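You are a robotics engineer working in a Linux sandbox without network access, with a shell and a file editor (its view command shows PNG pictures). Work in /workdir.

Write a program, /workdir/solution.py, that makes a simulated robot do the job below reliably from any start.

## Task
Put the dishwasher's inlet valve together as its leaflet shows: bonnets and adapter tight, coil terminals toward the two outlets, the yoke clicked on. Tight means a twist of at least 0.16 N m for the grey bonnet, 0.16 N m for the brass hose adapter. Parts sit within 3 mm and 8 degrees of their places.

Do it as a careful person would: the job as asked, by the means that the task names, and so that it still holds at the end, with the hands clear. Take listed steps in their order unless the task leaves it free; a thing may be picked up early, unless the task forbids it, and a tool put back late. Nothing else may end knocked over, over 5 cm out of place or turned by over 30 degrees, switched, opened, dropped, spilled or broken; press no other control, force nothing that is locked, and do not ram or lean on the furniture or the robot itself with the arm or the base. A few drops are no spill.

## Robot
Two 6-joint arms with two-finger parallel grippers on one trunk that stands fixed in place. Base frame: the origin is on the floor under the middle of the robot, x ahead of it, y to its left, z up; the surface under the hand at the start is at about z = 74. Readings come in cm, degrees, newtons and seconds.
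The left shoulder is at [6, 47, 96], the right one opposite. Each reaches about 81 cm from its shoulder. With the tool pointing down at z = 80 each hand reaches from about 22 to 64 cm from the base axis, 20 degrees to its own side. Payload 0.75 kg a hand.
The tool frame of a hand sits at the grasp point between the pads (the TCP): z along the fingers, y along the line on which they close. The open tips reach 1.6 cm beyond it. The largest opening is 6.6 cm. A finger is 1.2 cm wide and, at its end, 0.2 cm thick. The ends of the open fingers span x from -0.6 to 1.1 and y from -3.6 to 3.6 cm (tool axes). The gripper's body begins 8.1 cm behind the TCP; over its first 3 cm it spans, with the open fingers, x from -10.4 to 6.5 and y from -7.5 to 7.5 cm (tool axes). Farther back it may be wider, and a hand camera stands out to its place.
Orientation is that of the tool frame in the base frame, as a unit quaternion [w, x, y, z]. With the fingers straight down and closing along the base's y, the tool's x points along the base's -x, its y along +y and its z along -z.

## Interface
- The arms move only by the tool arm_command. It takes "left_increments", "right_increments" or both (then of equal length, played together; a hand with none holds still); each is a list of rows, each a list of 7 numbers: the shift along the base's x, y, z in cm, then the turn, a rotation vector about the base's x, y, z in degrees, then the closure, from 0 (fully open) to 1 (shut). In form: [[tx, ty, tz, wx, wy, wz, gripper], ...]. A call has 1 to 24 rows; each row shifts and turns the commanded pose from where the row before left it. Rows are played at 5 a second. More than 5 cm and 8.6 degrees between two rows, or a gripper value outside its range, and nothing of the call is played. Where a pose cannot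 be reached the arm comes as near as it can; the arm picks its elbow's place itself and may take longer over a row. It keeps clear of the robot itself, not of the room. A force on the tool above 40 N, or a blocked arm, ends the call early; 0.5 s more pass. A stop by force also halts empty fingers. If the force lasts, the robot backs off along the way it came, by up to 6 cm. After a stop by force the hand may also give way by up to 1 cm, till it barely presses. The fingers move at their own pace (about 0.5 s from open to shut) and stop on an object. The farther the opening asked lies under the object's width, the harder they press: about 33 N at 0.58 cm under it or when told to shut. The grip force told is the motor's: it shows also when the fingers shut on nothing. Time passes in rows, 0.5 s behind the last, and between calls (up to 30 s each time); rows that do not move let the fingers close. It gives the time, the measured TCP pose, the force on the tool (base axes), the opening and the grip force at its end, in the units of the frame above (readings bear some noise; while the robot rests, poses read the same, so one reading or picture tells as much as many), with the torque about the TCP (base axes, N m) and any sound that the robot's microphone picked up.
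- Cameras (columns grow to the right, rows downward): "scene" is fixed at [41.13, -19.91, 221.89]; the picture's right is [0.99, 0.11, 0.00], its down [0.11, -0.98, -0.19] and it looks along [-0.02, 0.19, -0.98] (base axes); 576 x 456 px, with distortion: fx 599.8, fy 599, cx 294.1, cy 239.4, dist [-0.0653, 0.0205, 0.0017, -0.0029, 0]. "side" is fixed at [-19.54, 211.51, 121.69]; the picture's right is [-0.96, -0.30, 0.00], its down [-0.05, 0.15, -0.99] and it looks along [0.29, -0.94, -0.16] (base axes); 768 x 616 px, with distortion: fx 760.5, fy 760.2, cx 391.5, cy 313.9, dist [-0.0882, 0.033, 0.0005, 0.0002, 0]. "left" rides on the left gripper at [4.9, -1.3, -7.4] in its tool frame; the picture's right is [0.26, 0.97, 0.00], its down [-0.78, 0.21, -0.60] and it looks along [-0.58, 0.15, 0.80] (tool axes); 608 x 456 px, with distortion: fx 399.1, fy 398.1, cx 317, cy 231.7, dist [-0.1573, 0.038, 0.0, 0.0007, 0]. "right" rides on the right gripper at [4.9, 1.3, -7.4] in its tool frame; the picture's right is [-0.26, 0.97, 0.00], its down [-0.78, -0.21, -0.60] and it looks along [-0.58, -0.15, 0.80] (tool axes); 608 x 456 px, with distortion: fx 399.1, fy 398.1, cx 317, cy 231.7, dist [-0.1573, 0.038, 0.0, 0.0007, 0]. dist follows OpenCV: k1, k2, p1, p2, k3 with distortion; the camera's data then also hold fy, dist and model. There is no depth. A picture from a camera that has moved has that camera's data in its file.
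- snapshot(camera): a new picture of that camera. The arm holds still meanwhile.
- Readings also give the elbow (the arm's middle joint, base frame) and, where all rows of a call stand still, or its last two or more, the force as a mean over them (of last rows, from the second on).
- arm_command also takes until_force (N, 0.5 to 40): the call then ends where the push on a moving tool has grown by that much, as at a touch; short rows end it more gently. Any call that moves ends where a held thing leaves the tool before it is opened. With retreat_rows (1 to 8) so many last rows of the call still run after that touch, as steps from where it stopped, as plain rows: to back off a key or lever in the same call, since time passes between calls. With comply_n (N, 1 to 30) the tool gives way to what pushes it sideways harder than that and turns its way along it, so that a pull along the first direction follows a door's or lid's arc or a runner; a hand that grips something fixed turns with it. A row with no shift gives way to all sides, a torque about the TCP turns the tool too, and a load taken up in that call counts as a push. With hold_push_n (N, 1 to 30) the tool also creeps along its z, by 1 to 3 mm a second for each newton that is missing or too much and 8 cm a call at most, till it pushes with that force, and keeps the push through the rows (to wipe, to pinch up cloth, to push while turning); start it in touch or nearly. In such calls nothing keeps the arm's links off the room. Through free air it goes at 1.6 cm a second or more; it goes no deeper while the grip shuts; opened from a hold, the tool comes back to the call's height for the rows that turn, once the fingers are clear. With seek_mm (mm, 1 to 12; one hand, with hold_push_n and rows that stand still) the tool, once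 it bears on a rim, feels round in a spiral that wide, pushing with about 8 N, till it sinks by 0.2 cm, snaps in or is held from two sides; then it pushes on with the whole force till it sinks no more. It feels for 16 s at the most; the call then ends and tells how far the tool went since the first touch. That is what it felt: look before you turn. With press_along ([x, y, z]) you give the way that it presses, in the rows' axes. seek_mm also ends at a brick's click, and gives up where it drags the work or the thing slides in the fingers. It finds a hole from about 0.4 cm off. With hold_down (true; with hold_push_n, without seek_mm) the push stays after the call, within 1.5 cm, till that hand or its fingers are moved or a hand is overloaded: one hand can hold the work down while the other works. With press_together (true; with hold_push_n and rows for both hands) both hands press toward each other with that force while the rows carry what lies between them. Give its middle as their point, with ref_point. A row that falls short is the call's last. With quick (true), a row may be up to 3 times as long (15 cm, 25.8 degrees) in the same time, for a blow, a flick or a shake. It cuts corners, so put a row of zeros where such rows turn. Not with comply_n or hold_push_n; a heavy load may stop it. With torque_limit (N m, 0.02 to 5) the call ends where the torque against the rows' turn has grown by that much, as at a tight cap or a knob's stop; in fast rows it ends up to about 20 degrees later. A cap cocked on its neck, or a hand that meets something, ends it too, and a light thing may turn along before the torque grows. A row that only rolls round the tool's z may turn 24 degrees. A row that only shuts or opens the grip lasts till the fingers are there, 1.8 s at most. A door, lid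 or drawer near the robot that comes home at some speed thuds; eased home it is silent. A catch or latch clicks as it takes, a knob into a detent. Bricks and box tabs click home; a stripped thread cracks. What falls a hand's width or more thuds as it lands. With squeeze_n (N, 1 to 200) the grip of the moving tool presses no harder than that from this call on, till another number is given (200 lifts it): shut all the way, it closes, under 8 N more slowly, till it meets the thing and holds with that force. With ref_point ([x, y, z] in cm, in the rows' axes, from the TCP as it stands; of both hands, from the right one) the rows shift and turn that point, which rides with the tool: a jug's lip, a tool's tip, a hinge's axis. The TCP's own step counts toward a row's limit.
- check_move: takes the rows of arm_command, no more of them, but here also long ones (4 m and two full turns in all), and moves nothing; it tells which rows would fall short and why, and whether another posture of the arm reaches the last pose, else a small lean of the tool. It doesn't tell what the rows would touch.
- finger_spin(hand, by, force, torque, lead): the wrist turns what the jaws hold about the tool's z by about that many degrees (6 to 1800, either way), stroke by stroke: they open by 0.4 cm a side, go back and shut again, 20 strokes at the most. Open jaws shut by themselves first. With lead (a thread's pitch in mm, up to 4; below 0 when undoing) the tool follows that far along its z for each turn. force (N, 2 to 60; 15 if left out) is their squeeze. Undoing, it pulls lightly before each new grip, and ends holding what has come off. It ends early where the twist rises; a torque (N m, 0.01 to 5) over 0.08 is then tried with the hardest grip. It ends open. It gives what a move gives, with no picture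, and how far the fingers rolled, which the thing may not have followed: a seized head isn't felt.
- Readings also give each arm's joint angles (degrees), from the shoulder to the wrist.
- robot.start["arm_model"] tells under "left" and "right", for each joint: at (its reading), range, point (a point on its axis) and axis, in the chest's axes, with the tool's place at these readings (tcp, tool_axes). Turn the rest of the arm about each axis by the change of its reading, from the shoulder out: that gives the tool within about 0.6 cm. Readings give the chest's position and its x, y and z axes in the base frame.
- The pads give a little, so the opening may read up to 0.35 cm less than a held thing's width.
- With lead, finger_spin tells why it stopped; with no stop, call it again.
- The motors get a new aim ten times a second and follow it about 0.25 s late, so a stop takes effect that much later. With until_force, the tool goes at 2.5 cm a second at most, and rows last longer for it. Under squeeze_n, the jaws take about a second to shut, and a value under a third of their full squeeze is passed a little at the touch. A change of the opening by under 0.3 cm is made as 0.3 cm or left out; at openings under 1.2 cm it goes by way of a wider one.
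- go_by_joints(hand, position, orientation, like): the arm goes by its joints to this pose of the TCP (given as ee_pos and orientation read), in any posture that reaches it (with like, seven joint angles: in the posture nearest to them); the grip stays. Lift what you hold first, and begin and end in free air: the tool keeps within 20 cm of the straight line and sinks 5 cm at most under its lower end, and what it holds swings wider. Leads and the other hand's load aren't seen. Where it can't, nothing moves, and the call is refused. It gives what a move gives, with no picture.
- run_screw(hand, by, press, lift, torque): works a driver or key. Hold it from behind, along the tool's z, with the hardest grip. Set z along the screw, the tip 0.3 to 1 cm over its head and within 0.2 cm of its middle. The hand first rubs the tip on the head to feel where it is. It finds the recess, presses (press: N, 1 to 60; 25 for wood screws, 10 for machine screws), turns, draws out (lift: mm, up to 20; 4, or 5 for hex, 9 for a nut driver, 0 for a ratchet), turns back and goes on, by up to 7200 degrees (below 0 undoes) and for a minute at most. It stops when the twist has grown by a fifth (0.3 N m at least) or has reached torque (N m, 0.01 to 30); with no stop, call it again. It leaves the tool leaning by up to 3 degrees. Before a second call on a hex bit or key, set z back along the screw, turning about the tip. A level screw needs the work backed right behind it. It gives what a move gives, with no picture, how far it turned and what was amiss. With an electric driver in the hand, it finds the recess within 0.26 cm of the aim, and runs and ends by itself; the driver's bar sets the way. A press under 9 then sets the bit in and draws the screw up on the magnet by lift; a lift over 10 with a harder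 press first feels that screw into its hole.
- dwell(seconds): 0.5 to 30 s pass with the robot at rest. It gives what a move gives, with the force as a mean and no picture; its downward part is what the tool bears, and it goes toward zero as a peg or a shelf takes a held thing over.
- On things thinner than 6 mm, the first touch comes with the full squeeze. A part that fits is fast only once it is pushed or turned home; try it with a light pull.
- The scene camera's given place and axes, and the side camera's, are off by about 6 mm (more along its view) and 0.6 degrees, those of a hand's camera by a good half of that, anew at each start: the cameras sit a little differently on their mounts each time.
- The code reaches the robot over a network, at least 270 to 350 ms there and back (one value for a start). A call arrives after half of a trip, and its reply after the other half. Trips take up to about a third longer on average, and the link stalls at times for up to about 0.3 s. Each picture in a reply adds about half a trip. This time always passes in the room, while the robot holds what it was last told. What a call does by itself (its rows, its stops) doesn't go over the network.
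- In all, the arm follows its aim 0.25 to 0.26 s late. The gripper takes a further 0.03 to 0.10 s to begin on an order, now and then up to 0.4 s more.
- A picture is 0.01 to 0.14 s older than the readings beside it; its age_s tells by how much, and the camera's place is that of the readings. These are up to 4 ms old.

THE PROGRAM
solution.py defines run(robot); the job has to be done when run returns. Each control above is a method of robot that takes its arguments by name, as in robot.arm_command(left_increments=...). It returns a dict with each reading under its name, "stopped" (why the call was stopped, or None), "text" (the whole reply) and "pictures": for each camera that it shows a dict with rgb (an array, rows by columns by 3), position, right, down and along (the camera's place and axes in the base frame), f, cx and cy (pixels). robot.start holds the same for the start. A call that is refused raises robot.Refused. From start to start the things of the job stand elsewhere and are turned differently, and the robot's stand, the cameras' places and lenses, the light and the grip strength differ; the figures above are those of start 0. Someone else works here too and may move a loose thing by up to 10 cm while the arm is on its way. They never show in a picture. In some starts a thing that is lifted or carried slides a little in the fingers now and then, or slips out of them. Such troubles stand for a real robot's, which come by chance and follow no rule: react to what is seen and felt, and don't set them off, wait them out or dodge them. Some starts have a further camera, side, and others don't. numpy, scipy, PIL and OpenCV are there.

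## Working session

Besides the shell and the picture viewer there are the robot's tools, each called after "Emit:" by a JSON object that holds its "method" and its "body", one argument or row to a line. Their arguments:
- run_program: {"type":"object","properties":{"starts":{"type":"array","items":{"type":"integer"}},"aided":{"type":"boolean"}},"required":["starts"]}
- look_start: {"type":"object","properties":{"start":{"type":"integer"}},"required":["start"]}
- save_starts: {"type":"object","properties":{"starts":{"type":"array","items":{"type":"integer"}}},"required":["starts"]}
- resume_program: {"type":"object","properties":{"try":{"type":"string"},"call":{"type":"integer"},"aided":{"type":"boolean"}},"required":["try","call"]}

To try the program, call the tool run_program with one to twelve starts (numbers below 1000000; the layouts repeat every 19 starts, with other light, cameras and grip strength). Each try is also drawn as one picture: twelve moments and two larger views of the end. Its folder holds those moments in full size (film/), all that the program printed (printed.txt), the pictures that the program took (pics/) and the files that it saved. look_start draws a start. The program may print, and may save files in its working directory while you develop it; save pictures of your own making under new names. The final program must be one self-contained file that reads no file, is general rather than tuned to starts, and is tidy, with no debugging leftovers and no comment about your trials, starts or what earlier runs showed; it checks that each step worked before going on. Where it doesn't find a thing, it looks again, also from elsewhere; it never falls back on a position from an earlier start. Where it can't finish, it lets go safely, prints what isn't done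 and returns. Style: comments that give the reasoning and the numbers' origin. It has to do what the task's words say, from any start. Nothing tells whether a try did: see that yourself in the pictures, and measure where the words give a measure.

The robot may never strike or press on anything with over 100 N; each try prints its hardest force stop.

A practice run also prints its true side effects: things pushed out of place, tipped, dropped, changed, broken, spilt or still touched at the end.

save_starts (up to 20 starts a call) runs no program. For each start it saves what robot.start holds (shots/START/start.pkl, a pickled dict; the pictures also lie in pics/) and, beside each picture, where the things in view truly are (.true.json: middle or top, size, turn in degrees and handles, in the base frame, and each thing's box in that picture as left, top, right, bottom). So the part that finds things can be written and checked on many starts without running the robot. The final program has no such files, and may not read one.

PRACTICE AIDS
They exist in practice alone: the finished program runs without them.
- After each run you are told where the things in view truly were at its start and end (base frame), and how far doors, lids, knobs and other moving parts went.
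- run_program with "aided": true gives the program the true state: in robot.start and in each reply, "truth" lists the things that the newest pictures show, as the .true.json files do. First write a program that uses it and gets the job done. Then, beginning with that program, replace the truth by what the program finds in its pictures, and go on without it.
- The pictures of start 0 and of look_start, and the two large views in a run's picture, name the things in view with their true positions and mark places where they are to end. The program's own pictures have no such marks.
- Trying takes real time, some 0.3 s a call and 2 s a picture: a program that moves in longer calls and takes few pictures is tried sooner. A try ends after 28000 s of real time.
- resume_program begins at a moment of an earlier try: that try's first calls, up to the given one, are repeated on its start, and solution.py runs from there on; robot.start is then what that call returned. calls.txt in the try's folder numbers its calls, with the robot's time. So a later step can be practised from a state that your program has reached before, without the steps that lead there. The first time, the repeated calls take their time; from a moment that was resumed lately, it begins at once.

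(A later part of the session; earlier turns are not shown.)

```bash
cd /workdir; cat src/f_arm.py src/g_bench.py
```

```text
SHOULDERS = {"left": (6.0, 47.0, 96.0), "right": (6.0, -47.0, 96.0)}
# The hand cameras as the robot reports them in the tool frame (shift, rotation vector).
MOUNTS = {"left": (4.87, -1.28, -7.38, -31.17, -23.98, 72.45), "right": (4.86, 1.28, -7.32, -25.69, -33.34, 100.85)}
WIDEST = 6.6
TIP = 1.69                           # the fingertips' z in the tool frame
PAD = np.array([0.33, 0, TIP - 0.4])  # where they hold a part
# Friction keeps each moving joint PLAY degrees behind its command, and gravity adds SAG.
PLAY, SAG = np.array([0.3, 0.9, 0.35, 0.12, 0.15, 0.2]), np.array([0, 0.7, 0.5, 0, -0.2, 0])
STROKE = 3.0  # well over the 1.8 cm within which friction holds the hand at its height


class Trouble(Exception):
    """A step didn't go as planned; the job looks around and plans anew."""


class NoWay(Trouble):
    """A hand can't get to a pose; nothing has moved."""


def finger_section(side, width, depth):
    """A finger's cross-section (x0, x1, y0, y1, z) at a depth behind its tip; it tapers toward the tip."""
    return (-0.12 - 0.36 * depth, 0.86 + 0.2 * depth,
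            side * (width / 2 + 0.012 + 0.1 * depth), side * (width / 2 + 0.23 + 0.425 * depth), TIP - depth)


@functools.lru_cache(maxsize=200)
def finger_shape(width):
    shape = Shape()
    for side in (-1, 1):
        near, far = finger_section(side, width, 0), finger_section(side, width, 9)
        shape.frustum(near, far)
        shape.line((0.05, near[2], TIP), (0.65, near[2], TIP), weight=4)
        for corner, depth in (((1, 3, 4), 2.2), ((0, 2, 4), 3.5)):
            shape.line(np.take(finger_section(side, width, 0.15), corner),
                       np.take(finger_section(side, width, depth), corner))
    return shape.done()


def box_points(low, high):
    grid = np.stack(np.meshgrid(*(np.linspace(a, b, int((b - a) / 1.7) + 2) for a, b in zip(low, high))), -1)
    grid = grid.reshape(-1, 3)
    return grid[np.sum((grid == low) | (grid == high), 1) + (grid[:, 2] == high[2]) > 1]


# The finger rail, the two camera mounts and the wrist, as the other hand's camera shows them, with 4 mm to spare.
HAND_BOXES = (((-3.0, -7.9, -12.5), (3.0, 7.9, -7.7)), ((3.0, -2.9, -9.5), (6.9, 2.9, -6.7)),
              ((-10.8, -3.5, -15), (-3.0, 3.5, -9.9)), ((-3.5, -3.5, -23), (3.5, 3.5, -17)))
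HAND_POINTS = np.concatenate([box_points(low, high) for low, high in HAND_BOXES])


@functools.lru_cache(maxsize=200)
def hand_points(width):
    """Points all over the hand, to keep it clear of things."""
    points = []
    for side in (-1, 1):
        for depth in (0, 0.4, 0.8, 1.3, 1.9, 2.6, 3.5, 4.6, 6, 7.5, 9):
            x0, x1, y0, y1, z = finger_section(side, width, depth)
            points += [(x, y, z) for x in np.linspace(x0, x1, 3 + (depth > 2)) for y in (y0, (y0 + y1) / 2, y1)]
    return np.r_[points, HAND_POINTS]


class Arm:
    """Moves one arm. All poses given to it are true ones; the filter's model turns them into readings."""

    def __init__(self, robot, name, belief):
        self.robot, self.name = robot, name
        self.shoulder = np.array(SHOULDERS[name])
        self.tool = Tool(belief, self.shoulder)
        self.camera = Link(belief, self.tool, step(MOUNTS[name]), (0.4, 0.4, 0.4, 0.4, 0.4, 0.4))
        self.read(robot.start)
        self.command = self.joints.copy()  # the commanded pose, as joint angles
        self.bias = -SAG                   # command less reading, apart from the friction
        self.closure = 0.0
        self.held, self.held_width = None, 0.0

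    @property
    def joints(self):
        return self.tool.joints

    @property
    def pose(self):
        return self.tool.pose

    def read(self, reply):
        w, x, y, z = reply[self.name + "_orientation"]
        tool = pose(reply[self.name + "_ee_pos"], Rotation.from_quat([x, y, z, w]).as_matrix())
        self.tool.joints = joint_angles(self.shoulder, tool)
        self.width = reply[self.name + "_gripper_width"]
        self.force = np.array(reply[self.name + "_force"])
        self.torque = np.array(reply[self.name + "_wrist_torque"])
        self.reply = reply

    def snapshot(self):
        picture = Picture(self.robot.snapshot(camera=self.name)["pictures"][self.name])
        # The camera's place is a later reading than the last move's, and the arm creeps in between.
        self.tool.joints = joint_angles(self.shoulder, picture.given @ inv(step(MOUNTS[self.name])))
        return picture

    def play(self, rows, **options):
        """Plays rows of shifts and turns. Returns why it was stopped, or None."""
        rows = [[*map(float, row), self.closure] for row in rows]
        for first in range(0, len(rows), 24):
            self.read(self.robot.arm_command(**{self.name + "_increments": rows[first:first + 24]}, **options))
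            if self.reply["stopped"] or "hold_push_n" in options:
                self.command = self.joints.copy()
            if "out of reach" in self.reply["text"]:
                self.go_by_joints(self.pose)
                raise Trouble(f"the {self.name} arm couldn't follow its rows")
            if self.held and self.closure == 1 and self.width < self.held_width - 0.45:
                self.held.lost, self.held = True, None
                raise Trouble("a part slipped out of the fingers")
            if self.reply["stopped"]:
                return self.reply["stopped"]
        return None

    def send(self, commands):
        """Plays commanded joint angles, one row each, through free air or into a light touch."""
        tools = [joint_frames(self.shoulder, joints)[-1] for joints in [self.command, *commands]]
        rows = []
        for a, b in zip(tools, tools[1:]):
            move = np.r_[b[:3, 3] - a[:3, 3], rotvec(b @ inv(a))]
            parts = int(max(norm(move[:3]) / 4.9, norm(move[3:]) / 8.5)) + 1
            rows += [move / parts] * parts
        self.command = commands[-1]
        if self.play(rows):
            raise Trouble(f"the {self.name} arm was stopped: {self.reply['stopped']}")

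    def go_by_joints(self, goal):
        """A move that also makes the commanded pose known, which the rows only ever change."""
        self.command = self.tool.joints_for(goal)
        tool = joint_frames(self.shoulder, self.command)[-1]
        x, y, z, w = Rotation.from_matrix(tool[:3, :3]).as_quat().tolist()
        self.read(self.robot.go_by_joints(hand=self.name, position=tool[:3, 3].tolist(), orientation=[w, x, y, z]))

    def follow(self, path):
        """Follows a path of joint readings, leading each joint by its friction."""
        lead, last, commands = self.command - self.joints, self.joints, []
        for joints in path:
            share = np.clip(np.abs(joints - last) / 0.1, 0, 1)
            lead = lead + share * (self.bias + PLAY * np.sign(joints - last) - lead)
            commands.append(joints + lead)
            last = joints
        moved = np.abs(path[-1] - [self.joints, *path][-min(4, len(path) + 1)]) > 0.4
        self.send(commands + commands[-1:] * 2)
        self.bias = self.bias + 0.5 * moved * (path[-1] - self.joints)

    def paced(self, corners, pace):
        """Rows along straight joint-space legs, at most `pace` cm or twice as many degrees apart, eased at the ends."""
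        dense = np.array([corners[0], *(q for a, b in zip(corners, corners[1:]) for q in np.linspace(a, b, 13)[1:])])
        tools = [joint_frames(self.shoulder, joints)[-1] for joints in dense]
        moves = [six(inv(a) @ b) for a, b in zip(tools, tools[1:])]
        length = np.cumsum([0, *(max(norm(m[:3]), norm(m[3:]) / 2) + 1e-6 for m in moves)])
        count = int(length[-1] / pace) + 1
        strides = np.r_[0.4, np.ones(count), 0.5, 0.2] if count > 2 else np.ones(count)
        marks = np.cumsum(strides) / strides.sum() * length[-1]
        return np.stack([np.interp(marks, length, column) for column in dense.T], 1)

    def slide(self, goal, pace=1.0):
        """Moves along a straight line."""
        start = self.pose
        move, spin = goal[:3, 3] - start[:3, 3], rotvec(goal @ inv(start))
        count = int(max(norm(move) / pace, norm(spin) / (5 * pace))) + 1
        tools = [pose(start[:3, 3] + s * move, rot(s * spin) @ start[:3, :3]) for s in np.arange(1, count + 1) / count]
        self.follow(np.clip(self.tool.joints_for(np.array(tools)), JOINT_LOW - 6, JOINT_HIGH + 3))

    def lift(self, height):
        self.slide(shift(z=height) @ self.pose, 0.8)

    def stroke(self, depth=0.0, change=0.0, sway=False):
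        """Rises and comes straight down again, to `depth` under the commanded pose with a `change` of its joints.

        The waist has no part in a plumb stroke, so friction holds it; `sway` shakes it loose at the top.
        """
        end = joint_frames(self.shoulder, self.command + change)[-1]
        swing_by = [-1.1, -1.1, -0.5, 0.0, 0.2, 0.2] if sway else [0.0]
        heights = [STROKE] * len(swing_by) + [*np.arange(0.2 - depth, STROKE - 0.1, 0.4)[::-1], *[-depth] * 3]
        commands = joint_angles(self.shoulder, np.array([shift(z=height) @ end for height in heights]))
        rise = np.linspace(self.command, commands[0], 4)[1:]
        commands[:len(swing_by), 0] += swing_by
        self.send([*rise, *commands])

    def correction(self, goal, turning=False):
        """The change of the joints that takes the tool to a pose, or only to its position."""
        return self.tool.joints_for(goal if turning else pose(goal[:3, 3], self.pose[:3, :3])) - self.joints

    def aim(self, goal, tolerance):
        """Rehearses a stroke until it ends on a pose.

        Friction makes single nudges jump by millimetres, but the same stroke ends within 0.3 mm each time.
        """
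        for attempt in range(12):
            miss, askew = goal[:3, 3] - self.pose[:3, 3], norm(rotvec(goal @ inv(self.pose)))
            if attempt and norm(miss[:2]) < tolerance * (1 + attempt / 12) and abs(miss[2]) < 0.1 and askew < 1:
                return
            if norm(miss) > 2 * STROKE or askew > 15:
                raise Trouble(f"the {self.name} hand is too far off to take aim")
            # From afar the stroke first stops short; close by, part of the miss is chance and is left alone.
            change = self.correction(shift(z=0.3 * (norm(miss) > 1)) @ goal, askew > 0.7)
            change *= 1.0 if norm(miss) > 0.15 else 0.6
            aside = abs(np.radians(change[0])) * norm((goal[:3, 3] - self.shoulder)[:2])
            self.stroke(change=change, sway=aside > 0.7 * tolerance)

    def open(self, width):
        self.closure = float(np.clip(1 - width / WIDEST, 0, 1))
        self.play([np.zeros(6)])

    def shut(self, squeeze):
        self.closure = 1.0
        self.play([np.zeros(6)] * 2, squeeze_n=squeeze)
        self.held_width = self.width


# ----------------------------------------------------------------------------
# What stands on the bench, and keeping track of it
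# ----------------------------------------------------------------------------
TABLE = 74.0
PLATFORM = (18.5, 84.5)  # x of its front and z of its top, each with the arm's own margin of 1.3 cm
DOWN = turn(180 * Y)
ANY_LEAFLET = (leaflet_shape(200), shift(54, 0, TABLE))  # it stands behind the parts, at the edge of the reach


class Thing(Link):
    def __init__(self, belief, kind):
        super().__init__(belief, None, shift(40, 5, TABLE), np.zeros(6))
        self.kind, self.shape, self.lost = kind, kind.shape, True

    def put(self, place, doubt):
        """Declares the thing to be resting on the table, within about `doubt` cm of a place."""
        self.reset(None, place, self.rest_sigma(doubt, place))
        self.lost = False

    def rest_sigma(self, doubt, place):
        spins = not self.kind.round or abs(place[2, 2]) < 0.9
        level = (0.01, 0.1, 0.1) if self.kind is BODY else (0.025, 0.4, 0.4)
        return np.array([doubt, doubt, *level, min(doubt * 40 / self.kind.size, 8) if spins else 0.1])

    def slack(self):
        """How it is apt to stray unnoticed, in its parent's axes: in the hand, in the valve or on the table."""
        if isinstance(self.parent, Tool):
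            return np.array([0.06, 0.01, 0.1, 0.5, 2.5, 0.5])
        if self.parent:
            return np.array([0.04, 0.04, 0.1, 1, 1, 0.1 if self.kind.round else 2])
        return self.rest_sigma(0.1, self.local)

    @property
    def pivot(self):
        return PAD if isinstance(self.parent, Tool) else apply(self.local, self.kind.middle)

    @property
    def middle(self):
        return apply(self.pose, self.kind.middle)


class Shot:
    """A picture with the readings that go with it, so that it can be used again once the arm is known better."""

    def __init__(self, arm):
        self.arm, self.picture = arm, arm.snapshot()
        self.joints, self.width = arm.joints, arm.width

    def chain(self):
        """The camera's chain as it stood then; with this, a shot can serve the filter as a reference."""
        tool = self.arm.tool
        now, tool.joints = tool.joints, self.joints
        result = self.arm.camera.chain()
        tool.joints = now
        return result

    @property
    def camera(self):
        return self.arm.tool.frames(self.joints)[-1] @ self.arm.camera.local

    def pixels(self, points):
        return self.picture.project(apply(inv(self.camera), points))

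    def on_level(self, pixel, z):
        camera = self.camera
        ray = camera[:3, :3] @ self.picture.rays(pixel)
        return camera[:3, 3] + ray * (z - camera[2, 3]) / ray[2]

    def in_front(self, solids):
        """The fingers and other solids (shape, place), in the camera's frame."""
        back = inv(self.camera)
        return [(finger_shape(round(self.width, 1)), inv(self.arm.camera.local))] + [
            (shape, back @ place) for shape, place in solids]

    def faces(self, points):
        """Which points are near enough, and seen steeply enough, for things there to be made out."""
        camera = self.camera
        rays = points - camera[:3, 3]
        distance = np.linalg.norm(rays, axis=-1)
        return (distance < 45) & (-rays[..., 2] > 0.6 * distance) & (rays @ camera[:3, 2] > 0.6 * distance)

    def sees(self, points, solids=(), margin=3):
        """Which points are in the picture and not hidden."""
        local = apply(inv(self.camera), points)
        seen = (local[..., 2] > 1) & self.picture.inside(self.picture.project(local), margin)
        for shape, place in self.in_front(solids):
            seen[seen] = ~shape.hides(inv(place)[:3, 3], apply(inv(place), local[seen]))
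        return seen


class Bench:
    def __init__(self, robot):
        self.belief = Belief()
        self.arms = {name: Arm(robot, name, self.belief) for name in SHOULDERS}
        # In the order of searching: what is plain to see comes first and is then masked.
        self.things = [Thing(self.belief, kind) for kind in (
            BODY, ORANGE_COIL, BLUE_COIL, ADAPTER, STRAINER, RESTRICTOR, DIAPHRAGM, DIAPHRAGM, BLOCK, YOKE,
            BONNET, BONNET, PLUNGER, PLUNGER)]
        self.body = self.things[0]
        self.leaflets = []  # (shape, place)

    @property
    def present(self):
        return [thing for thing in self.things if not thing.lost and not (thing.parent is self.body and self.body.lost)]

    def solids(self, thing=None):
        """Shapes and places of all that may hide a thing."""
        return [(other.shape, other.pose) for other in self.present if other is not thing]

    def measure(self, shot, thing, slack):
        """Matches a thing near its expected place, allowing it to have strayed by `slack` (sigmas in its parent)."""
        place = self.belief.relation(thing, shot)[0]
        cov = 2 * self.belief.spread(thing, shot) + thing.in_own_axes(slack) + reading_noise(place)
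        return match(shot.picture, thing.shape, place, cov, shot.in_front(self.solids(thing)))

    def check(self, shot, thing):
        """Corrects a thing's place by a picture. True if it is there, False if it isn't, None if it can't be told."""
        slack = thing.slack()
        seen = self.measure(shot, thing, slack)
        if seen.in_view < 0.2:
            return None
        if seen.support < 0.62:
            wider = self.measure(shot, thing, 5 * slack)
            if wider.support > seen.support + 0.12:
                seen, slack = wider, 3 * slack
        if seen.support < 0.38:
            return None if seen.in_view < 0.45 else False
        if self.belief.surprise(thing, shot, seen.place, seen.information) > 3.5:
            thing.loosen(2 * slack)
        self.belief.update(thing, shot, seen.place, seen.information)
        return True

    def look(self, arm, *focus):
        """Takes a picture and corrects the places of some things by it; each has to be about where it should."""
        shot = Shot(arm)
        for thing in focus:
            if self.check(shot, thing) is False:
                thing.lost = thing is not arm.held
                raise Trouble(f"the {thing.kind.name} isn't where it should be")
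        return shot

    def frontier(self, points):
        """How far each point is from the robot's own platform and from the leaflets, or from where they may stand."""
        platform = np.linalg.norm((points[:, ::2] - PLATFORM).clip(min=0), axis=1)
        return np.min([platform, *(shape.distance(apply(inv(place), points))
                                   for shape, place in self.leaflets or [ANY_LEAFLET])], 0)

    def gap(self, points, ignore=()):
        """The least distance of some points from the leaflet and the things."""
        least = self.frontier(points).min()
        for thing in self.present:
            if thing not in ignore:
                local = apply(inv(thing.pose), points)
                local = local[np.linalg.norm(local, axis=1) < thing.kind.size + 3]
                if len(local):
                    least = min(least, thing.shape.distance(local).min())
        return least

    def clearance(self, tool, width, held=None):
        """The least distance of a hand, and of what it holds, from the table, the leaflet and the things."""
        points = hand_points(round(float(width), 1))
        if held is not None:
            points = np.r_[points, apply(held.local, held.kind.points[::3])]
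        points = apply(tool, points)
        return min(points[:, 2].min() - TABLE, self.gap(points, [held]))

    def route(self, arm, goal):
        """Corners of a path, in joint angles, over whatever stands between a hand and a pose; None if there is none."""
        start, last = arm.pose, arm.tool.joints_for(goal)
        if joint_room(last) < 0:
            return None
        ends = [(tool[:3, 3], self.clearance(tool, arm.width, arm.held)) for tool in (start, goal)]
        for rise, inward in ((0, 0), (1.5, 0), (3, 0), (5, 0), (5, 2), (8, 0), (8, 3), (12, 4), (17, 6), (12, 12)):
            # Drawing the hand in keeps it within reach and off the leaflet.
            over = [pose(rise * Z - inward * toward(heading(tool[:3, 3] - arm.shoulder))) @ tool
                    for tool in (start, goal)]
            corners = [arm.joints, *np.clip(arm.tool.joints_for(np.array(over)), JOINT_LOW, JOINT_HIGH), last]
            tools = (arm.tool.frames(joints)[-1] for joints in arm.paced(corners, 1.5))
            # 2 cm covers the sag of the arm; near its ends a path needn't be clearer than they are.
            if all(self.clearance(tool, arm.width, arm.held)
                   >= min(2.0, *(gap - 0.2 + 0.3 * norm(tool[:2, 3] - end[:2]) for end, gap in ends)) for tool in tools):
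                return corners
        return None

    def travel(self, arm, goal):
        corners = self.route(arm, goal)
        if corners is None:
            raise NoWay(f"the {arm.name} arm has no clear way")
        arm.follow(arm.paced(corners, 2.2 if arm.held else 3.2))
        # What the arm's model misses changes with its posture.
        arm.tool.base.loosen((0.01, 0.01, 0.01, 0.02, 0.02, 0.02))

    def face(self, arm, point, distance=18.0, earlier=()):
        """Takes a hand's camera to where it looks down on a point, if it can from another side than `earlier`.

        Returns the direction in which the camera then stands from the point.
        """
        spot = apply(arm.camera.local, distance * unit((0, -0.2, 1)))  # in the picture, just above the fingers
        outward = pose(point) @ turn(heading(point - arm.shoulder) * Z)
        tools = np.array([outward @ turn(-tilt * Y) @ DOWN @ turn(roll * Z) @ pose(-spot)
                          for tilt in (-15, 0, 15, 30, 45) for roll in range(0, 360, 30)])
        joints = arm.tool.joints_for(tools)
        sides = ((tools @ arm.camera.local)[:, :3, 3] - point) / distance
        costs = 0.1 * np.abs(joints - arm.joints).sum(1) + 200 * (0.85 - sides[:, 2]).clip(min=0)
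        costs += sum(100 * (0.7 - np.linalg.norm(sides - side, axis=1)).clip(min=0) for side in earlier)
        for index, in cheapest(np.where(joint_room(joints) > 3, costs, np.inf)):
            if self.clearance(tools[index], arm.width, arm.held) > 2 and self.route(arm, tools[index]):
                self.travel(arm, tools[index])
                return sides[index]
        raise NoWay(f"the {arm.name} hand has nowhere to look from")

    def use(self, arm):
        """Sends the other arm to its own side."""
        for other in self.arms.values():
            if other is not arm and norm((other.pose - parking(other))[:3, 3]) > 6:
                self.travel(other, parking(other))


def parking(arm):
    return pose(arm.shoulder * (0, 1.07, 0) + (32, 0, 102)) @ DOWN
```

```bash
cd /workdir; cat src/h_find.py src/i_plan.py
```

```text
# ----------------------------------------------------------------------------
# Finding things
# ----------------------------------------------------------------------------
CELL = 0.25
PLAN = np.moveaxis(np.mgrid[17:80:CELL, -38:48:CELL, TABLE:TABLE + 1], 0, -1)[:, :, 0]  # what the hands can reach


def covered(picture, solids):
    """Which pixels some solids cover; they are given as (shape, place in the camera's frame)."""
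    mask = np.zeros(picture.rgb.shape[:2], np.uint8)
    for shape, place in solids:
        for hull in shape.hulls:
            local = apply(place, hull)
            local = local[local[:, 2] > 0.7 * np.linalg.norm(local[:, :2], axis=1)]
            if len(local):
                cv2.fillConvexPoly(mask, cv2.convexHull(picture.project(local).astype(np.int32)), 1)
    return mask


def grown(mask, pixels):
    return cv2.dilate(mask, np.ones((2 * pixels + 1,) * 2)) > 0


def leaflet_place(shots):
    """The middle of the leaflet's foot line, which is a long step from the grey table to white card; or None."""
    steps, counts = np.zeros((2, *PLAN.shape[:2]), np.float32)
    for shot in shots:
        seen = shot.sees(PLAN)
        level = np.log(shot.picture.sample(cv2.blur(shot.picture.rgb, (3, 3)).min(2), shot.pixels(PLAN)) + 5.0)
        both = seen[4:] & seen[:-4]
        steps[2:-2] += both * np.clip((level[4:] - level[:-4]) / 0.3, -1, 1)
        counts[2:-2] += both
    steps /= np.maximum(counts, 1)
    best, place = 0.5, None
    for yaw in np.arange(-30, 30.1, 1.0):
        along = np.arange(-LEAFLET_WIDTH / 2, LEAFLET_WIDTH / 2, CELL)[:, None] * toward(yaw + 90)[:2] / CELL
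        line = np.zeros((len(along) + 1,) * 2, np.float32)
        line[tuple(np.round(along + len(along) // 2).astype(int).T)] = 1 / len(along)
        scores = cv2.filter2D(steps, -1, line, borderType=cv2.BORDER_CONSTANT)
        if scores.max() > best:
            # The white face begins about 6 mm behind the card's lower edge.
            best, place = scores.max(), pose(PLAN.reshape(-1, 3)[scores.argmax()], rot(yaw * Z)) @ shift(-0.6)
    return place


class Search:
    """The search for one lost thing in one picture."""

    def __init__(self, bench, shot, thing):
        self.shot, self.picture, self.kind = shot, shot.picture, thing.kind
        self.others = shot.in_front(bench.solids() + bench.leaflets)
        self.riders = [(other.shape, other.local) for other in bench.things if other.parent is thing]
        self.free = ~grown(covered(self.picture, self.others), 5)
        self.painted = self.picture.painted(self.kind.colour) & self.free
        self.edges = self.picture.edge_maps.max(0) * self.free / np.float32(255)
        self.askew = np.sqrt(bench.belief.spread(shot, None).diagonal()[3:].max())  # how far the camera may be off

    def in_front(self, place):
        return self.others + [(shape, place @ local) for shape, local in self.riders]

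    def spots(self):
        """Where there are edges in the thing's colour with plain table around them, as (how clearly, point)."""
        points = PLAN + 1.5 * Z
        pixels = self.shot.pixels(points)
        seen = self.shot.faces(points) & self.picture.inside(pixels)
        own, others = (self.picture.sample(self.edges * mask, pixels) * seen for mask in (self.painted, ~self.painted))
        scale = min(self.kind.radius, 0.8 * self.kind.size) / CELL
        blobs = cv2.GaussianBlur(own, (0, 0), 0.55 * scale) - cv2.GaussianBlur(own + others / 2, (0, 0), 1.5 * scale)
        peaks = seen & (blobs > 0.06) & (blobs == cv2.dilate(blobs, np.ones((2 * int(scale) + 1,) * 2)))
        return list(zip(blobs[peaks], points[peaks]))

    def guesses(self, spot):
        """Places near a spot where the outline fits well: the best of each rest, and the best in other turns."""
        shot, kind, back = self.shot, self.kind, inv(self.shot.camera)
        per_cm, pixel = self.picture.focal[0] / norm(apply(back, spot)), shot.pixels(spot)
        stride = int(kind.radius * per_cm / 35) + 1
        reach = int((1.0 + 0.3 * kind.radius) * per_cm / stride)
        found = {}
        for number, (rest, _) in enumerate(kind.rests):
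            height = apply(rest, kind.middle)[2]
            for yaw in np.arange(0, 360 / len(kind.spins) if abs(rest[2, 2]) > 0.99 else 360, 7.5):
                stance = shift(z=-height) @ turn(yaw * Z) @ rest
                place = back @ pose(shot.on_level(pixel, TABLE + height)) @ stance
                _, _, pixels, normals, weights = self.picture.outline(kind.shape, place, self.in_front(place))
                if len(pixels) < 12:
                    continue
                scores = self.picture.best_shifts(pixels, normals, weights, reach, stride)
                moved = (np.array(np.unravel_index(scores.argmax(), scores.shape))[::-1] - reach) * stride
                if scores.max() > found.get((number, yaw // 90), (0,))[0]:
                    found[number, yaw // 90] = (scores.max(), number,
                                                pose(shot.on_level(pixel + moved, TABLE + height)) @ stance)
        ranked = sorted(found.values(), key=lambda guess: -guess[0])
        return [place for rank, (score, number, place) in enumerate(ranked) if score > ranked[0][0] - 0.15
                and sum(other[1] == number for other in ranked[:rank]) < 1 + 2 * (number == 0 or rank < 3)]

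    def fit(self, place):
        axes = adjoint(inv(place) @ pose(apply(place, self.kind.middle)))
        sigma = np.array([0.15, 0.15, 0, 0, 0, 4]) + self.askew * np.array([0.05, 0.05, 0.3, 1, 1, 0])
        place = inv(self.shot.camera) @ place
        return match(self.picture, self.kind.shape, place, axes @ np.diag(sigma ** 2) @ axes.T, self.in_front(place))

    def rate(self, place):
        """How well a place is borne out (0 to 1), and by how many points of the outline.

        The outline has to lie on edges, hold the thing's colour and have plain table around it.
        """
        seen = self.fit(place)
        mask = covered(self.picture, [(self.kind.shape, seen.place)])
        around = self.free & grown(mask, 12) & ~grown(mask, 4)
        colour = np.sum(self.painted & (mask > 0)) / (mask.sum() + 1)
        clutter = self.edges[around].sum() / (around.sum() + 1)
        return seen.support * min(colour / 0.5, 1) - max(clutter - 0.3, 0), seen.points


def likeliest(guesses, searches):
    """The guess that some pictures bear out best: (mean rating, lowest rating, place)."""
    best = (-np.inf, 0, 0, None)
    for place in guesses:
        ratings, points = np.transpose([search.rate(place) for search in searches])
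        # Each point on an edge speaks for a guess and each one off against it; a slight edge to the upright one.
        evidence = np.sum((ratings - 0.4) * points) + (place[2, 2] > 0.9) * 0.04 * points.sum()
        if evidence > best[0]:
            best = (evidence, np.average(ratings, weights=points + 1), ratings.min(), place)
    return best[1:]


class Finder:
    def __init__(self, bench):
        self.bench = bench
        self.sides = []  # (point, direction) of the views so far

    def shoot(self, point, distance, arm=None):
        """A picture of a point, from another side than the last ones."""
        arm = arm or min(self.bench.arms.values(), key=lambda arm: norm(arm.shoulder - point))
        self.bench.use(arm)
        earlier = [side for other, side in self.sides[-12:] if norm(other - point) < 6]
        self.sides.append((point, self.bench.face(arm, point, distance, earlier)))
        return Shot(arm)

    def sweep(self, start, distance):
        """Yields pictures till all that the hands can reach has been in view, working outward from a point."""
        cells = PLAN[20:-30:12, 28:-16:12].reshape(-1, 3) + Z
        while len(cells):
            first = np.linalg.norm(cells - start, axis=1).argmin()
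            target = cells[np.linalg.norm(cells - cells[first], axis=1) < 0.4 * distance].mean(0)
            cells = np.delete(cells, first, 0)
            try:
                shot = self.shoot(target, distance)
            except NoWay:
                continue
            near = np.linalg.norm(cells - shot.camera[:3, 3], axis=1) < 1.35 * distance
            cells = cells[~(near & shot.sees(cells, margin=25) & shot.sees(cells + 2 * Z) & shot.sees(cells - Z))]
            yield shot

    def candidates(self, thing, shots, witnesses=()):
        """Yields (guesses, the searches that bear the best of them out, that one) for the spots in some pictures."""
        searches = [Search(self.bench, shot, thing) for shot in [*shots, *witnesses]]
        spots = [(clarity, spot, search) for search in searches[:len(shots)] for clarity, spot in search.spots()]
        for _, spot, search in sorted(spots, key=lambda row: -row[0])[:8 + 2 * len(shots)]:
            guesses = search.guesses(spot)
            rating, _, place = likeliest(guesses, [search])
            if rating > 0.42:
                # Pictures agree on a place only once the arms are calibrated.
                points = apply(place, thing.kind.points[::4])
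                panel = [search] + [other for other in searches if other is not search and search.askew < 1
                                    and other.shot.faces(points).all()
                                    and other.shot.sees(points, self.bench.solids()).mean() > 0.9][:3]
                rating, _, place = likeliest(guesses, panel)
                if rating > 0.42:
                    yield guesses, panel, place

    def find(self, thing, shots, witnesses=()):
        """Finds a lost thing in some pictures and makes sure of it by a close look. True if that worked."""
        for guesses, panel, place in self.candidates(thing, shots, witnesses):
            middle = apply(place, thing.kind.middle)
            try:
                close = Search(self.bench, self.shoot(middle, 15 + thing.kind.radius), thing)
            except NoWay:
                continue
            rating, _, place = likeliest(guesses + close.guesses(middle), [*panel, close])
            if rating > 0.47 and close.rate(place)[0] > 0.38:
                thing.put(place, 1.0)
                for search in (close, panel[0]):
                    seen = search.fit(place)
                    self.bench.belief.update(thing, search.shot, seen.place, seen.information)
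                return True
        return False

    def search(self, thing):
        """Looks for a lost thing: where it was, then farther and farther around, then all over from closer by."""
        for distance in (27, 20):
            shots = []
            for shot in self.sweep(thing.middle, distance):
                if self.find(thing, [shot], shots[-3:]):
                    return True
                shots = [*shots[-3:], shot]
        return False

    def calibrate(self, body):
        """Views the body from all sides with each hand, which gives the arms' errors. Returns the pictures."""
        bench, belief, prior, sightings, shots = self.bench, self.bench.belief, self.bench.belief.cov.copy(), [], []
        for arm, distance in itertools.product(bench.arms.values(), (27, 25, 23, 21, 20, 19, 18)):
            shot = self.shoot(body.middle, distance, arm)
            if not any(other.arm is arm for other in shots):
                # The fingers tell how the camera sits on the hand.
                seen = match(shot.picture, finger_shape(shot.width), inv(arm.camera.local),
                             belief.spread(arm.tool, arm.camera))
                sightings.append((arm.tool, arm.camera, seen.place, seen.information))
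                belief.update(*sightings[-1])
            shots.append(shot)
            seen = bench.measure(shot, body, np.zeros(6))
            if seen.support > 0.55:
                sightings.append((body, shot, seen.place, seen.information))
                belief.update(*sightings[-1])
        # The first updates were linearised far from the truth, so all are made again from where they ended.
        for _ in range(3):
            belief.cov = prior.copy()
            for sighting in sightings:
                belief.update(*sighting)
        if len(sightings) < len(shots) or max(belief.surprise(*sighting) for sighting in sightings) > 6:
            raise Trouble("the views of the valve body don't agree")
        return shots

    def survey(self):
        """Finds the body, calibrates the arms on it, and finds the leaflet and the parts."""
        bench, body = self.bench, self.bench.body
        shots = list(self.sweep(np.array([30, 40, TABLE]), 30))
        place = next((search.shot.camera @ search.fit(place).place
                      for _, (search,), place in self.candidates(body, shots) if search.rate(place)[0] > 0.55), None)
        if place is None:
            raise Trouble("the valve body is nowhere to be seen")
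        body.put(shift(*place[:2, 3], TABLE) @ turn(heading(place[:3, 0]) * Z), 5.0)
        shots += self.calibrate(body)
        place = leaflet_place(shots)
        if place is None:
            raise Trouble("the leaflet is nowhere to be seen")
        # The next bench's leaflet stands to the right of this one, a little farther back.
        bench.leaflets = [(leaflet_shape(LEAFLET_WIDTH), place),
                          (leaflet_shape(60), pose(place[:3, 3] + (2, -30 - LEAFLET_WIDTH / 2, 0)))]
        for thing in bench.things:
            if thing.lost:
                self.find(thing, shots)


# ----------------------------------------------------------------------------
# Choosing grasps and places to set things down
# ----------------------------------------------------------------------------
GAP = 1.2            # the open fingers are this much wider than the part
PLUMB_REACH = 55.0   # from a shoulder, with the fingers straight down and the elbow well bent
HAND_CORNERS = np.array([(x, y, high[2]) for low, high in HAND_BOXES for x in (low[0], high[0])
                         for y in (low[1], high[1])])


class Grasps:
    """All the ways to take one kind of part, as tool poses in the part's frame (but for its like turns)."""

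    def __init__(self, kind):
        rows = []
        for number, (point, axis, width) in enumerate(kind.grips):
            closing = np.eye(4) if axis is None else pose(rotation=swing(Y, axis))
            for depth, pitch, flip in itertools.product((0.6, 0.35, 0.1), range(-180, 180, 15), (0, 180)):
                if flip and len(kind.spins) > 1:
                    continue
                # What is to be screwed is held on the roll axis; the rest in the middle of the fingertips.
                across = 0.05 if kind.screws and pitch == 0 else 0.33
                tool = pose(point) @ closing @ turn(pitch * Y) @ DOWN @ turn(flip * Z) @ shift(-across, 0, depth - TIP)
                if kind.shape.distance(apply(tool, hand_points(width + 0.3))).min() > 0.03:
                    fits = number == 0 and abs(pitch) <= (0 if kind.screws else 45)
                    rows.append((tool, width, fits, 40 * (0.6 - depth) + 4 * number))
        self.tools, self.widths, self.fits, self.costs = map(np.array, zip(*rows))


grasps_of = functools.lru_cache(maxsize=None)(Grasps)


def pose_cost(arm, tools, widths, rise=6.0):
    """How awkward each of a stack of tool poses is; infinite where the arm or the table rules it out."""
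    joints = arm.tool.joints_for(tools)
    room = np.minimum(joint_room(joints), joint_room(arm.tool.joints_for(shift(z=rise) @ tools)))
    up = tools[..., 2, :]
    tips = (up[..., 3] + TIP * up[..., 2] + np.minimum(-0.12 * up[..., 0], 0.86 * up[..., 0])
            - np.abs(up[..., 1]) * ((widths + GAP) / 2 + 0.23))
    body = up[..., 3] + (up[..., :3] @ HAND_CORNERS.T).min(-1)
    tilt = np.degrees(np.arccos(np.clip(-up[..., 2], -1, 1)))
    # The pads turn a part that they don't meet squarely, so the closing axis should be level.
    cost = (tilt + 150 * np.abs(up[..., 1]) + 150 / (room.clip(min=0) + 2)
            + 0.04 * np.abs(joints[..., 5]) + 0.1 * np.abs(joints[..., 3]))
    return np.where((room > 1.5) & (tips > TABLE + 0.1) & (body > TABLE + 0.6) & (tilt < 60), cost, np.inf)


class Planner:
    def __init__(self, bench, body, worker):
        self.bench, self.body, self.worker = bench, body, worker
        self.reserved = []  # places that the body is going to pass
        # The mat is convex, so it is there wherever things stood around; 3 cm more stay within their footprints.
        spots = np.concatenate([apply(thing.pose, thing.kind.points)[:, :2] for thing in bench.present])
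        self.mat = cv2.convexHull(spots.astype(np.float32))

    def on_mat(self, points):
        """How far within the known mat each point lies."""
        return np.array([cv2.pointPolygonTest(self.mat, (float(x), float(y)), True) for x, y, *_ in points])

    def hand_fits(self, tool, width, part, margin):
        """Whether the open hand can come straight down to a pose without touching anything but the part."""
        points = apply(tool, hand_points(round(float(width), 1)))
        return self.bench.gap(np.concatenate([points + height * Z for height in (0, 0.8, 1.8, 3)]), [part]) > margin

    def pick_options(self, arm, part):
        """A function that gives, for the index of a grasp, its cheapest turn that is clear: (cost, tool in the part)."""
        grasps = grasps_of(part.kind)
        tools = part.kind.spins[:, None] @ grasps.tools
        costs = pose_cost(arm, part.pose @ tools, grasps.widths) + grasps.costs

        @functools.lru_cache(maxsize=None)
        def best(index):
            width = grasps.widths[index] + GAP
            for margin, extra in ((0.8, 0), (0.2, 25)):
                for spin, in cheapest(costs[:, index]):
                    tool = part.pose @ tools[spin, index]
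                    raised = apply(inv(part.pose) @ shift(z=1.5) @ tool, hand_points(round(float(width), 1)))
                    if part.shape.distance(raised).min() > 0.2 and self.hand_fits(tool, width, part, margin):
                        return costs[spin, index] + extra, tools[spin, index]
            return np.inf, None

        return costs.min(0), best

    def fit_option(self, arm, seat, part, grasp, width):
        """The best way to bring a part, held by a grasp, into its seat: (cost, its turn in the body)."""
        if seat.kind.screws and (angle_between(grasp[:3, 2], -Z) > 5 or norm(grasp[:2, 3]) > 0.45):
            return np.inf, None
        tools = self.body.pose @ shift(*seat.at, seat.free) @ part.kind.spins @ grasp
        costs = pose_cost(arm, tools, width, seat.gates[0] - seat.free + STROKE)
        if seat.kind.screws:
            # Screwing starts at the far end of the hand's roll.
            costs += np.where(arm is self.worker, 0.5 * np.abs(arm.tool.joints_for(tools)[:, 5] + 150), np.inf)
        for margin, extra in ((0.6, 0), (0.04, 10)):
            for spin, in cheapest(costs):
                if self.hand_fits(tools[spin], width + 1.0, part, margin):
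                    return costs[spin] + extra, part.kind.spins[spin]
        return np.inf, None

    def elbow_room(self, spots, part):
        """How far each spot on the table is from all else."""
        points = np.c_[spots, np.full(len(spots), TABLE + 0.25)]
        others = [(thing.shape, thing.pose) for thing in self.bench.present if thing is not part]
        others += [(BODY.shape, place) for place in self.reserved]
        return np.min([self.bench.frontier(points) - 3] + [shape.distance(apply(inv(place), points + height * Z))
                                                           for shape, place in others for height in (0, 1)], 0)

    def spots(self, part):
        """Free spots on the mat, and the cost of working from each."""
        x, y, width, height = cv2.boundingRect(self.mat)
        spots = np.mgrid[x:x + width:2.0, y:y + height:2.0].reshape(2, -1).T
        spots = spots[self.on_mat(spots) > 1]
        room = self.elbow_room(spots, part) - part.kind.radius
        reach = np.linalg.norm(spots - self.worker.shoulder[:2], axis=1)
        costs = (10 * (reach - PLUMB_REACH + 1).clip(min=0) + 5 * (34 - reach).clip(min=0) + 12 * (5 - room).clip(min=0)
                 + 0.7 * np.linalg.norm(spots - part.middle[:2], axis=1))
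        return spots[room > 0.7], costs[room > 0.7]

    def place_option(self, arm, part, grasp, width, spots, spot_costs):
        """The most useful way to set down a part held by a grasp: (cost, pose to let go in, pose it comes to rest in)."""
        kind, stances = part.kind, []
        for (rest, moves), spin in itertools.product(kind.rests, kind.spins[::max(len(kind.spins) // 2, 1)]):
            rest = rest @ spin
            for lean in {0} if moves else {0, kind.lean, -kind.lean}:
                stance = kind.standing(turn(lean * (rest @ grasp)[:3, 1]) @ pose(rotation=rest[:3, :3]))
                if (stance @ grasp)[2, 2] < -0.5 and abs((stance @ grasp)[2, 1]) < 0.2:
                    stances.append((stance, rest, 300 * moves + abs(lean), moves == 1))
        near = np.flatnonzero(np.linalg.norm(spots - arm.shoulder[:2], axis=1) < 72)
        near = near[np.argsort(spot_costs[near] + 2 * np.linalg.norm(spots[near] - arm.shoulder[:2], axis=1).clip(min=55))]
        near = near[:60]
        if not stances or not len(near):
            return np.inf, None, None
        frames = np.array([shift(*spot, TABLE) for spot in spots[near]])[:, None] @ RESTRICTOR.spins
        homeward = self.worker.shoulder[:2] - spots[near]
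        costs = []
        for stance, _, cost, lying in stances:
            # A lying part is righted by a hand that leans in from its top, so that should face the shoulder.
            top = (frames @ stance)[..., :2, 2]
            facing = np.sum(top * homeward[:, None], -1) / np.linalg.norm(homeward, axis=1)[:, None]
            costs.append(pose_cost(arm, frames @ stance @ grasp, width, 4.0) + cost + spot_costs[near, None]
                         + 100 * lying * (1 - facing))
        costs = np.array(costs)
        for index, spot, yaw in cheapest(costs, 300):
            stance, rest = (frames[spot, yaw] @ each for each in stances[index][:2])
            if self.hand_fits(stance @ grasp, width + GAP, part, 0.8):
                return costs[index, spot, yaw], stance, rest
        return np.inf, None, None

    def direct(self, parts, seat):
        """The best grasp from which one of the parts goes straight into the seat: (cost, arm, part, grasp, width)."""
        choice, grasps = (np.inf,), grasps_of(seat.kind)
        for arm, part in itertools.product(self.bench.arms.values(), parts):
            bounds, best = self.pick_options(arm, part)
            for index, in cheapest(np.where(grasps.fits, bounds, np.inf)):
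                if bounds[index] < choice[0]:
                    cost = self.fit_option(arm, seat, part, grasps.tools[index], grasps.widths[index])[0]
                    if cost + bounds[index] < choice[0]:
                        choice = min(choice, (cost + best(index)[0], arm, part, best(index)[1], grasps.widths[index]),
                                     key=lambda option: option[0])
        return choice

    def relay(self, parts):
        """The best grasp for moving one of the parts to a handier place or onto its foot; returns as `direct`."""
        choice = (np.inf,)
        for part in parts:
            grasps, spots = grasps_of(part.kind), self.spots(part)
            for arm in self.bench.arms.values():
                bounds, best = self.pick_options(arm, part)
                for index, in cheapest(bounds):
                    if bounds[index] < choice[0] and best(index)[0] < choice[0]:
                        cost = self.place_option(arm, part, grasps.tools[index], grasps.widths[index], *spots)[0]
                        choice = min(choice, (cost + best(index)[0], arm, part, best(index)[1], grasps.widths[index]),
                                     key=lambda option: option[0])
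        return choice
```

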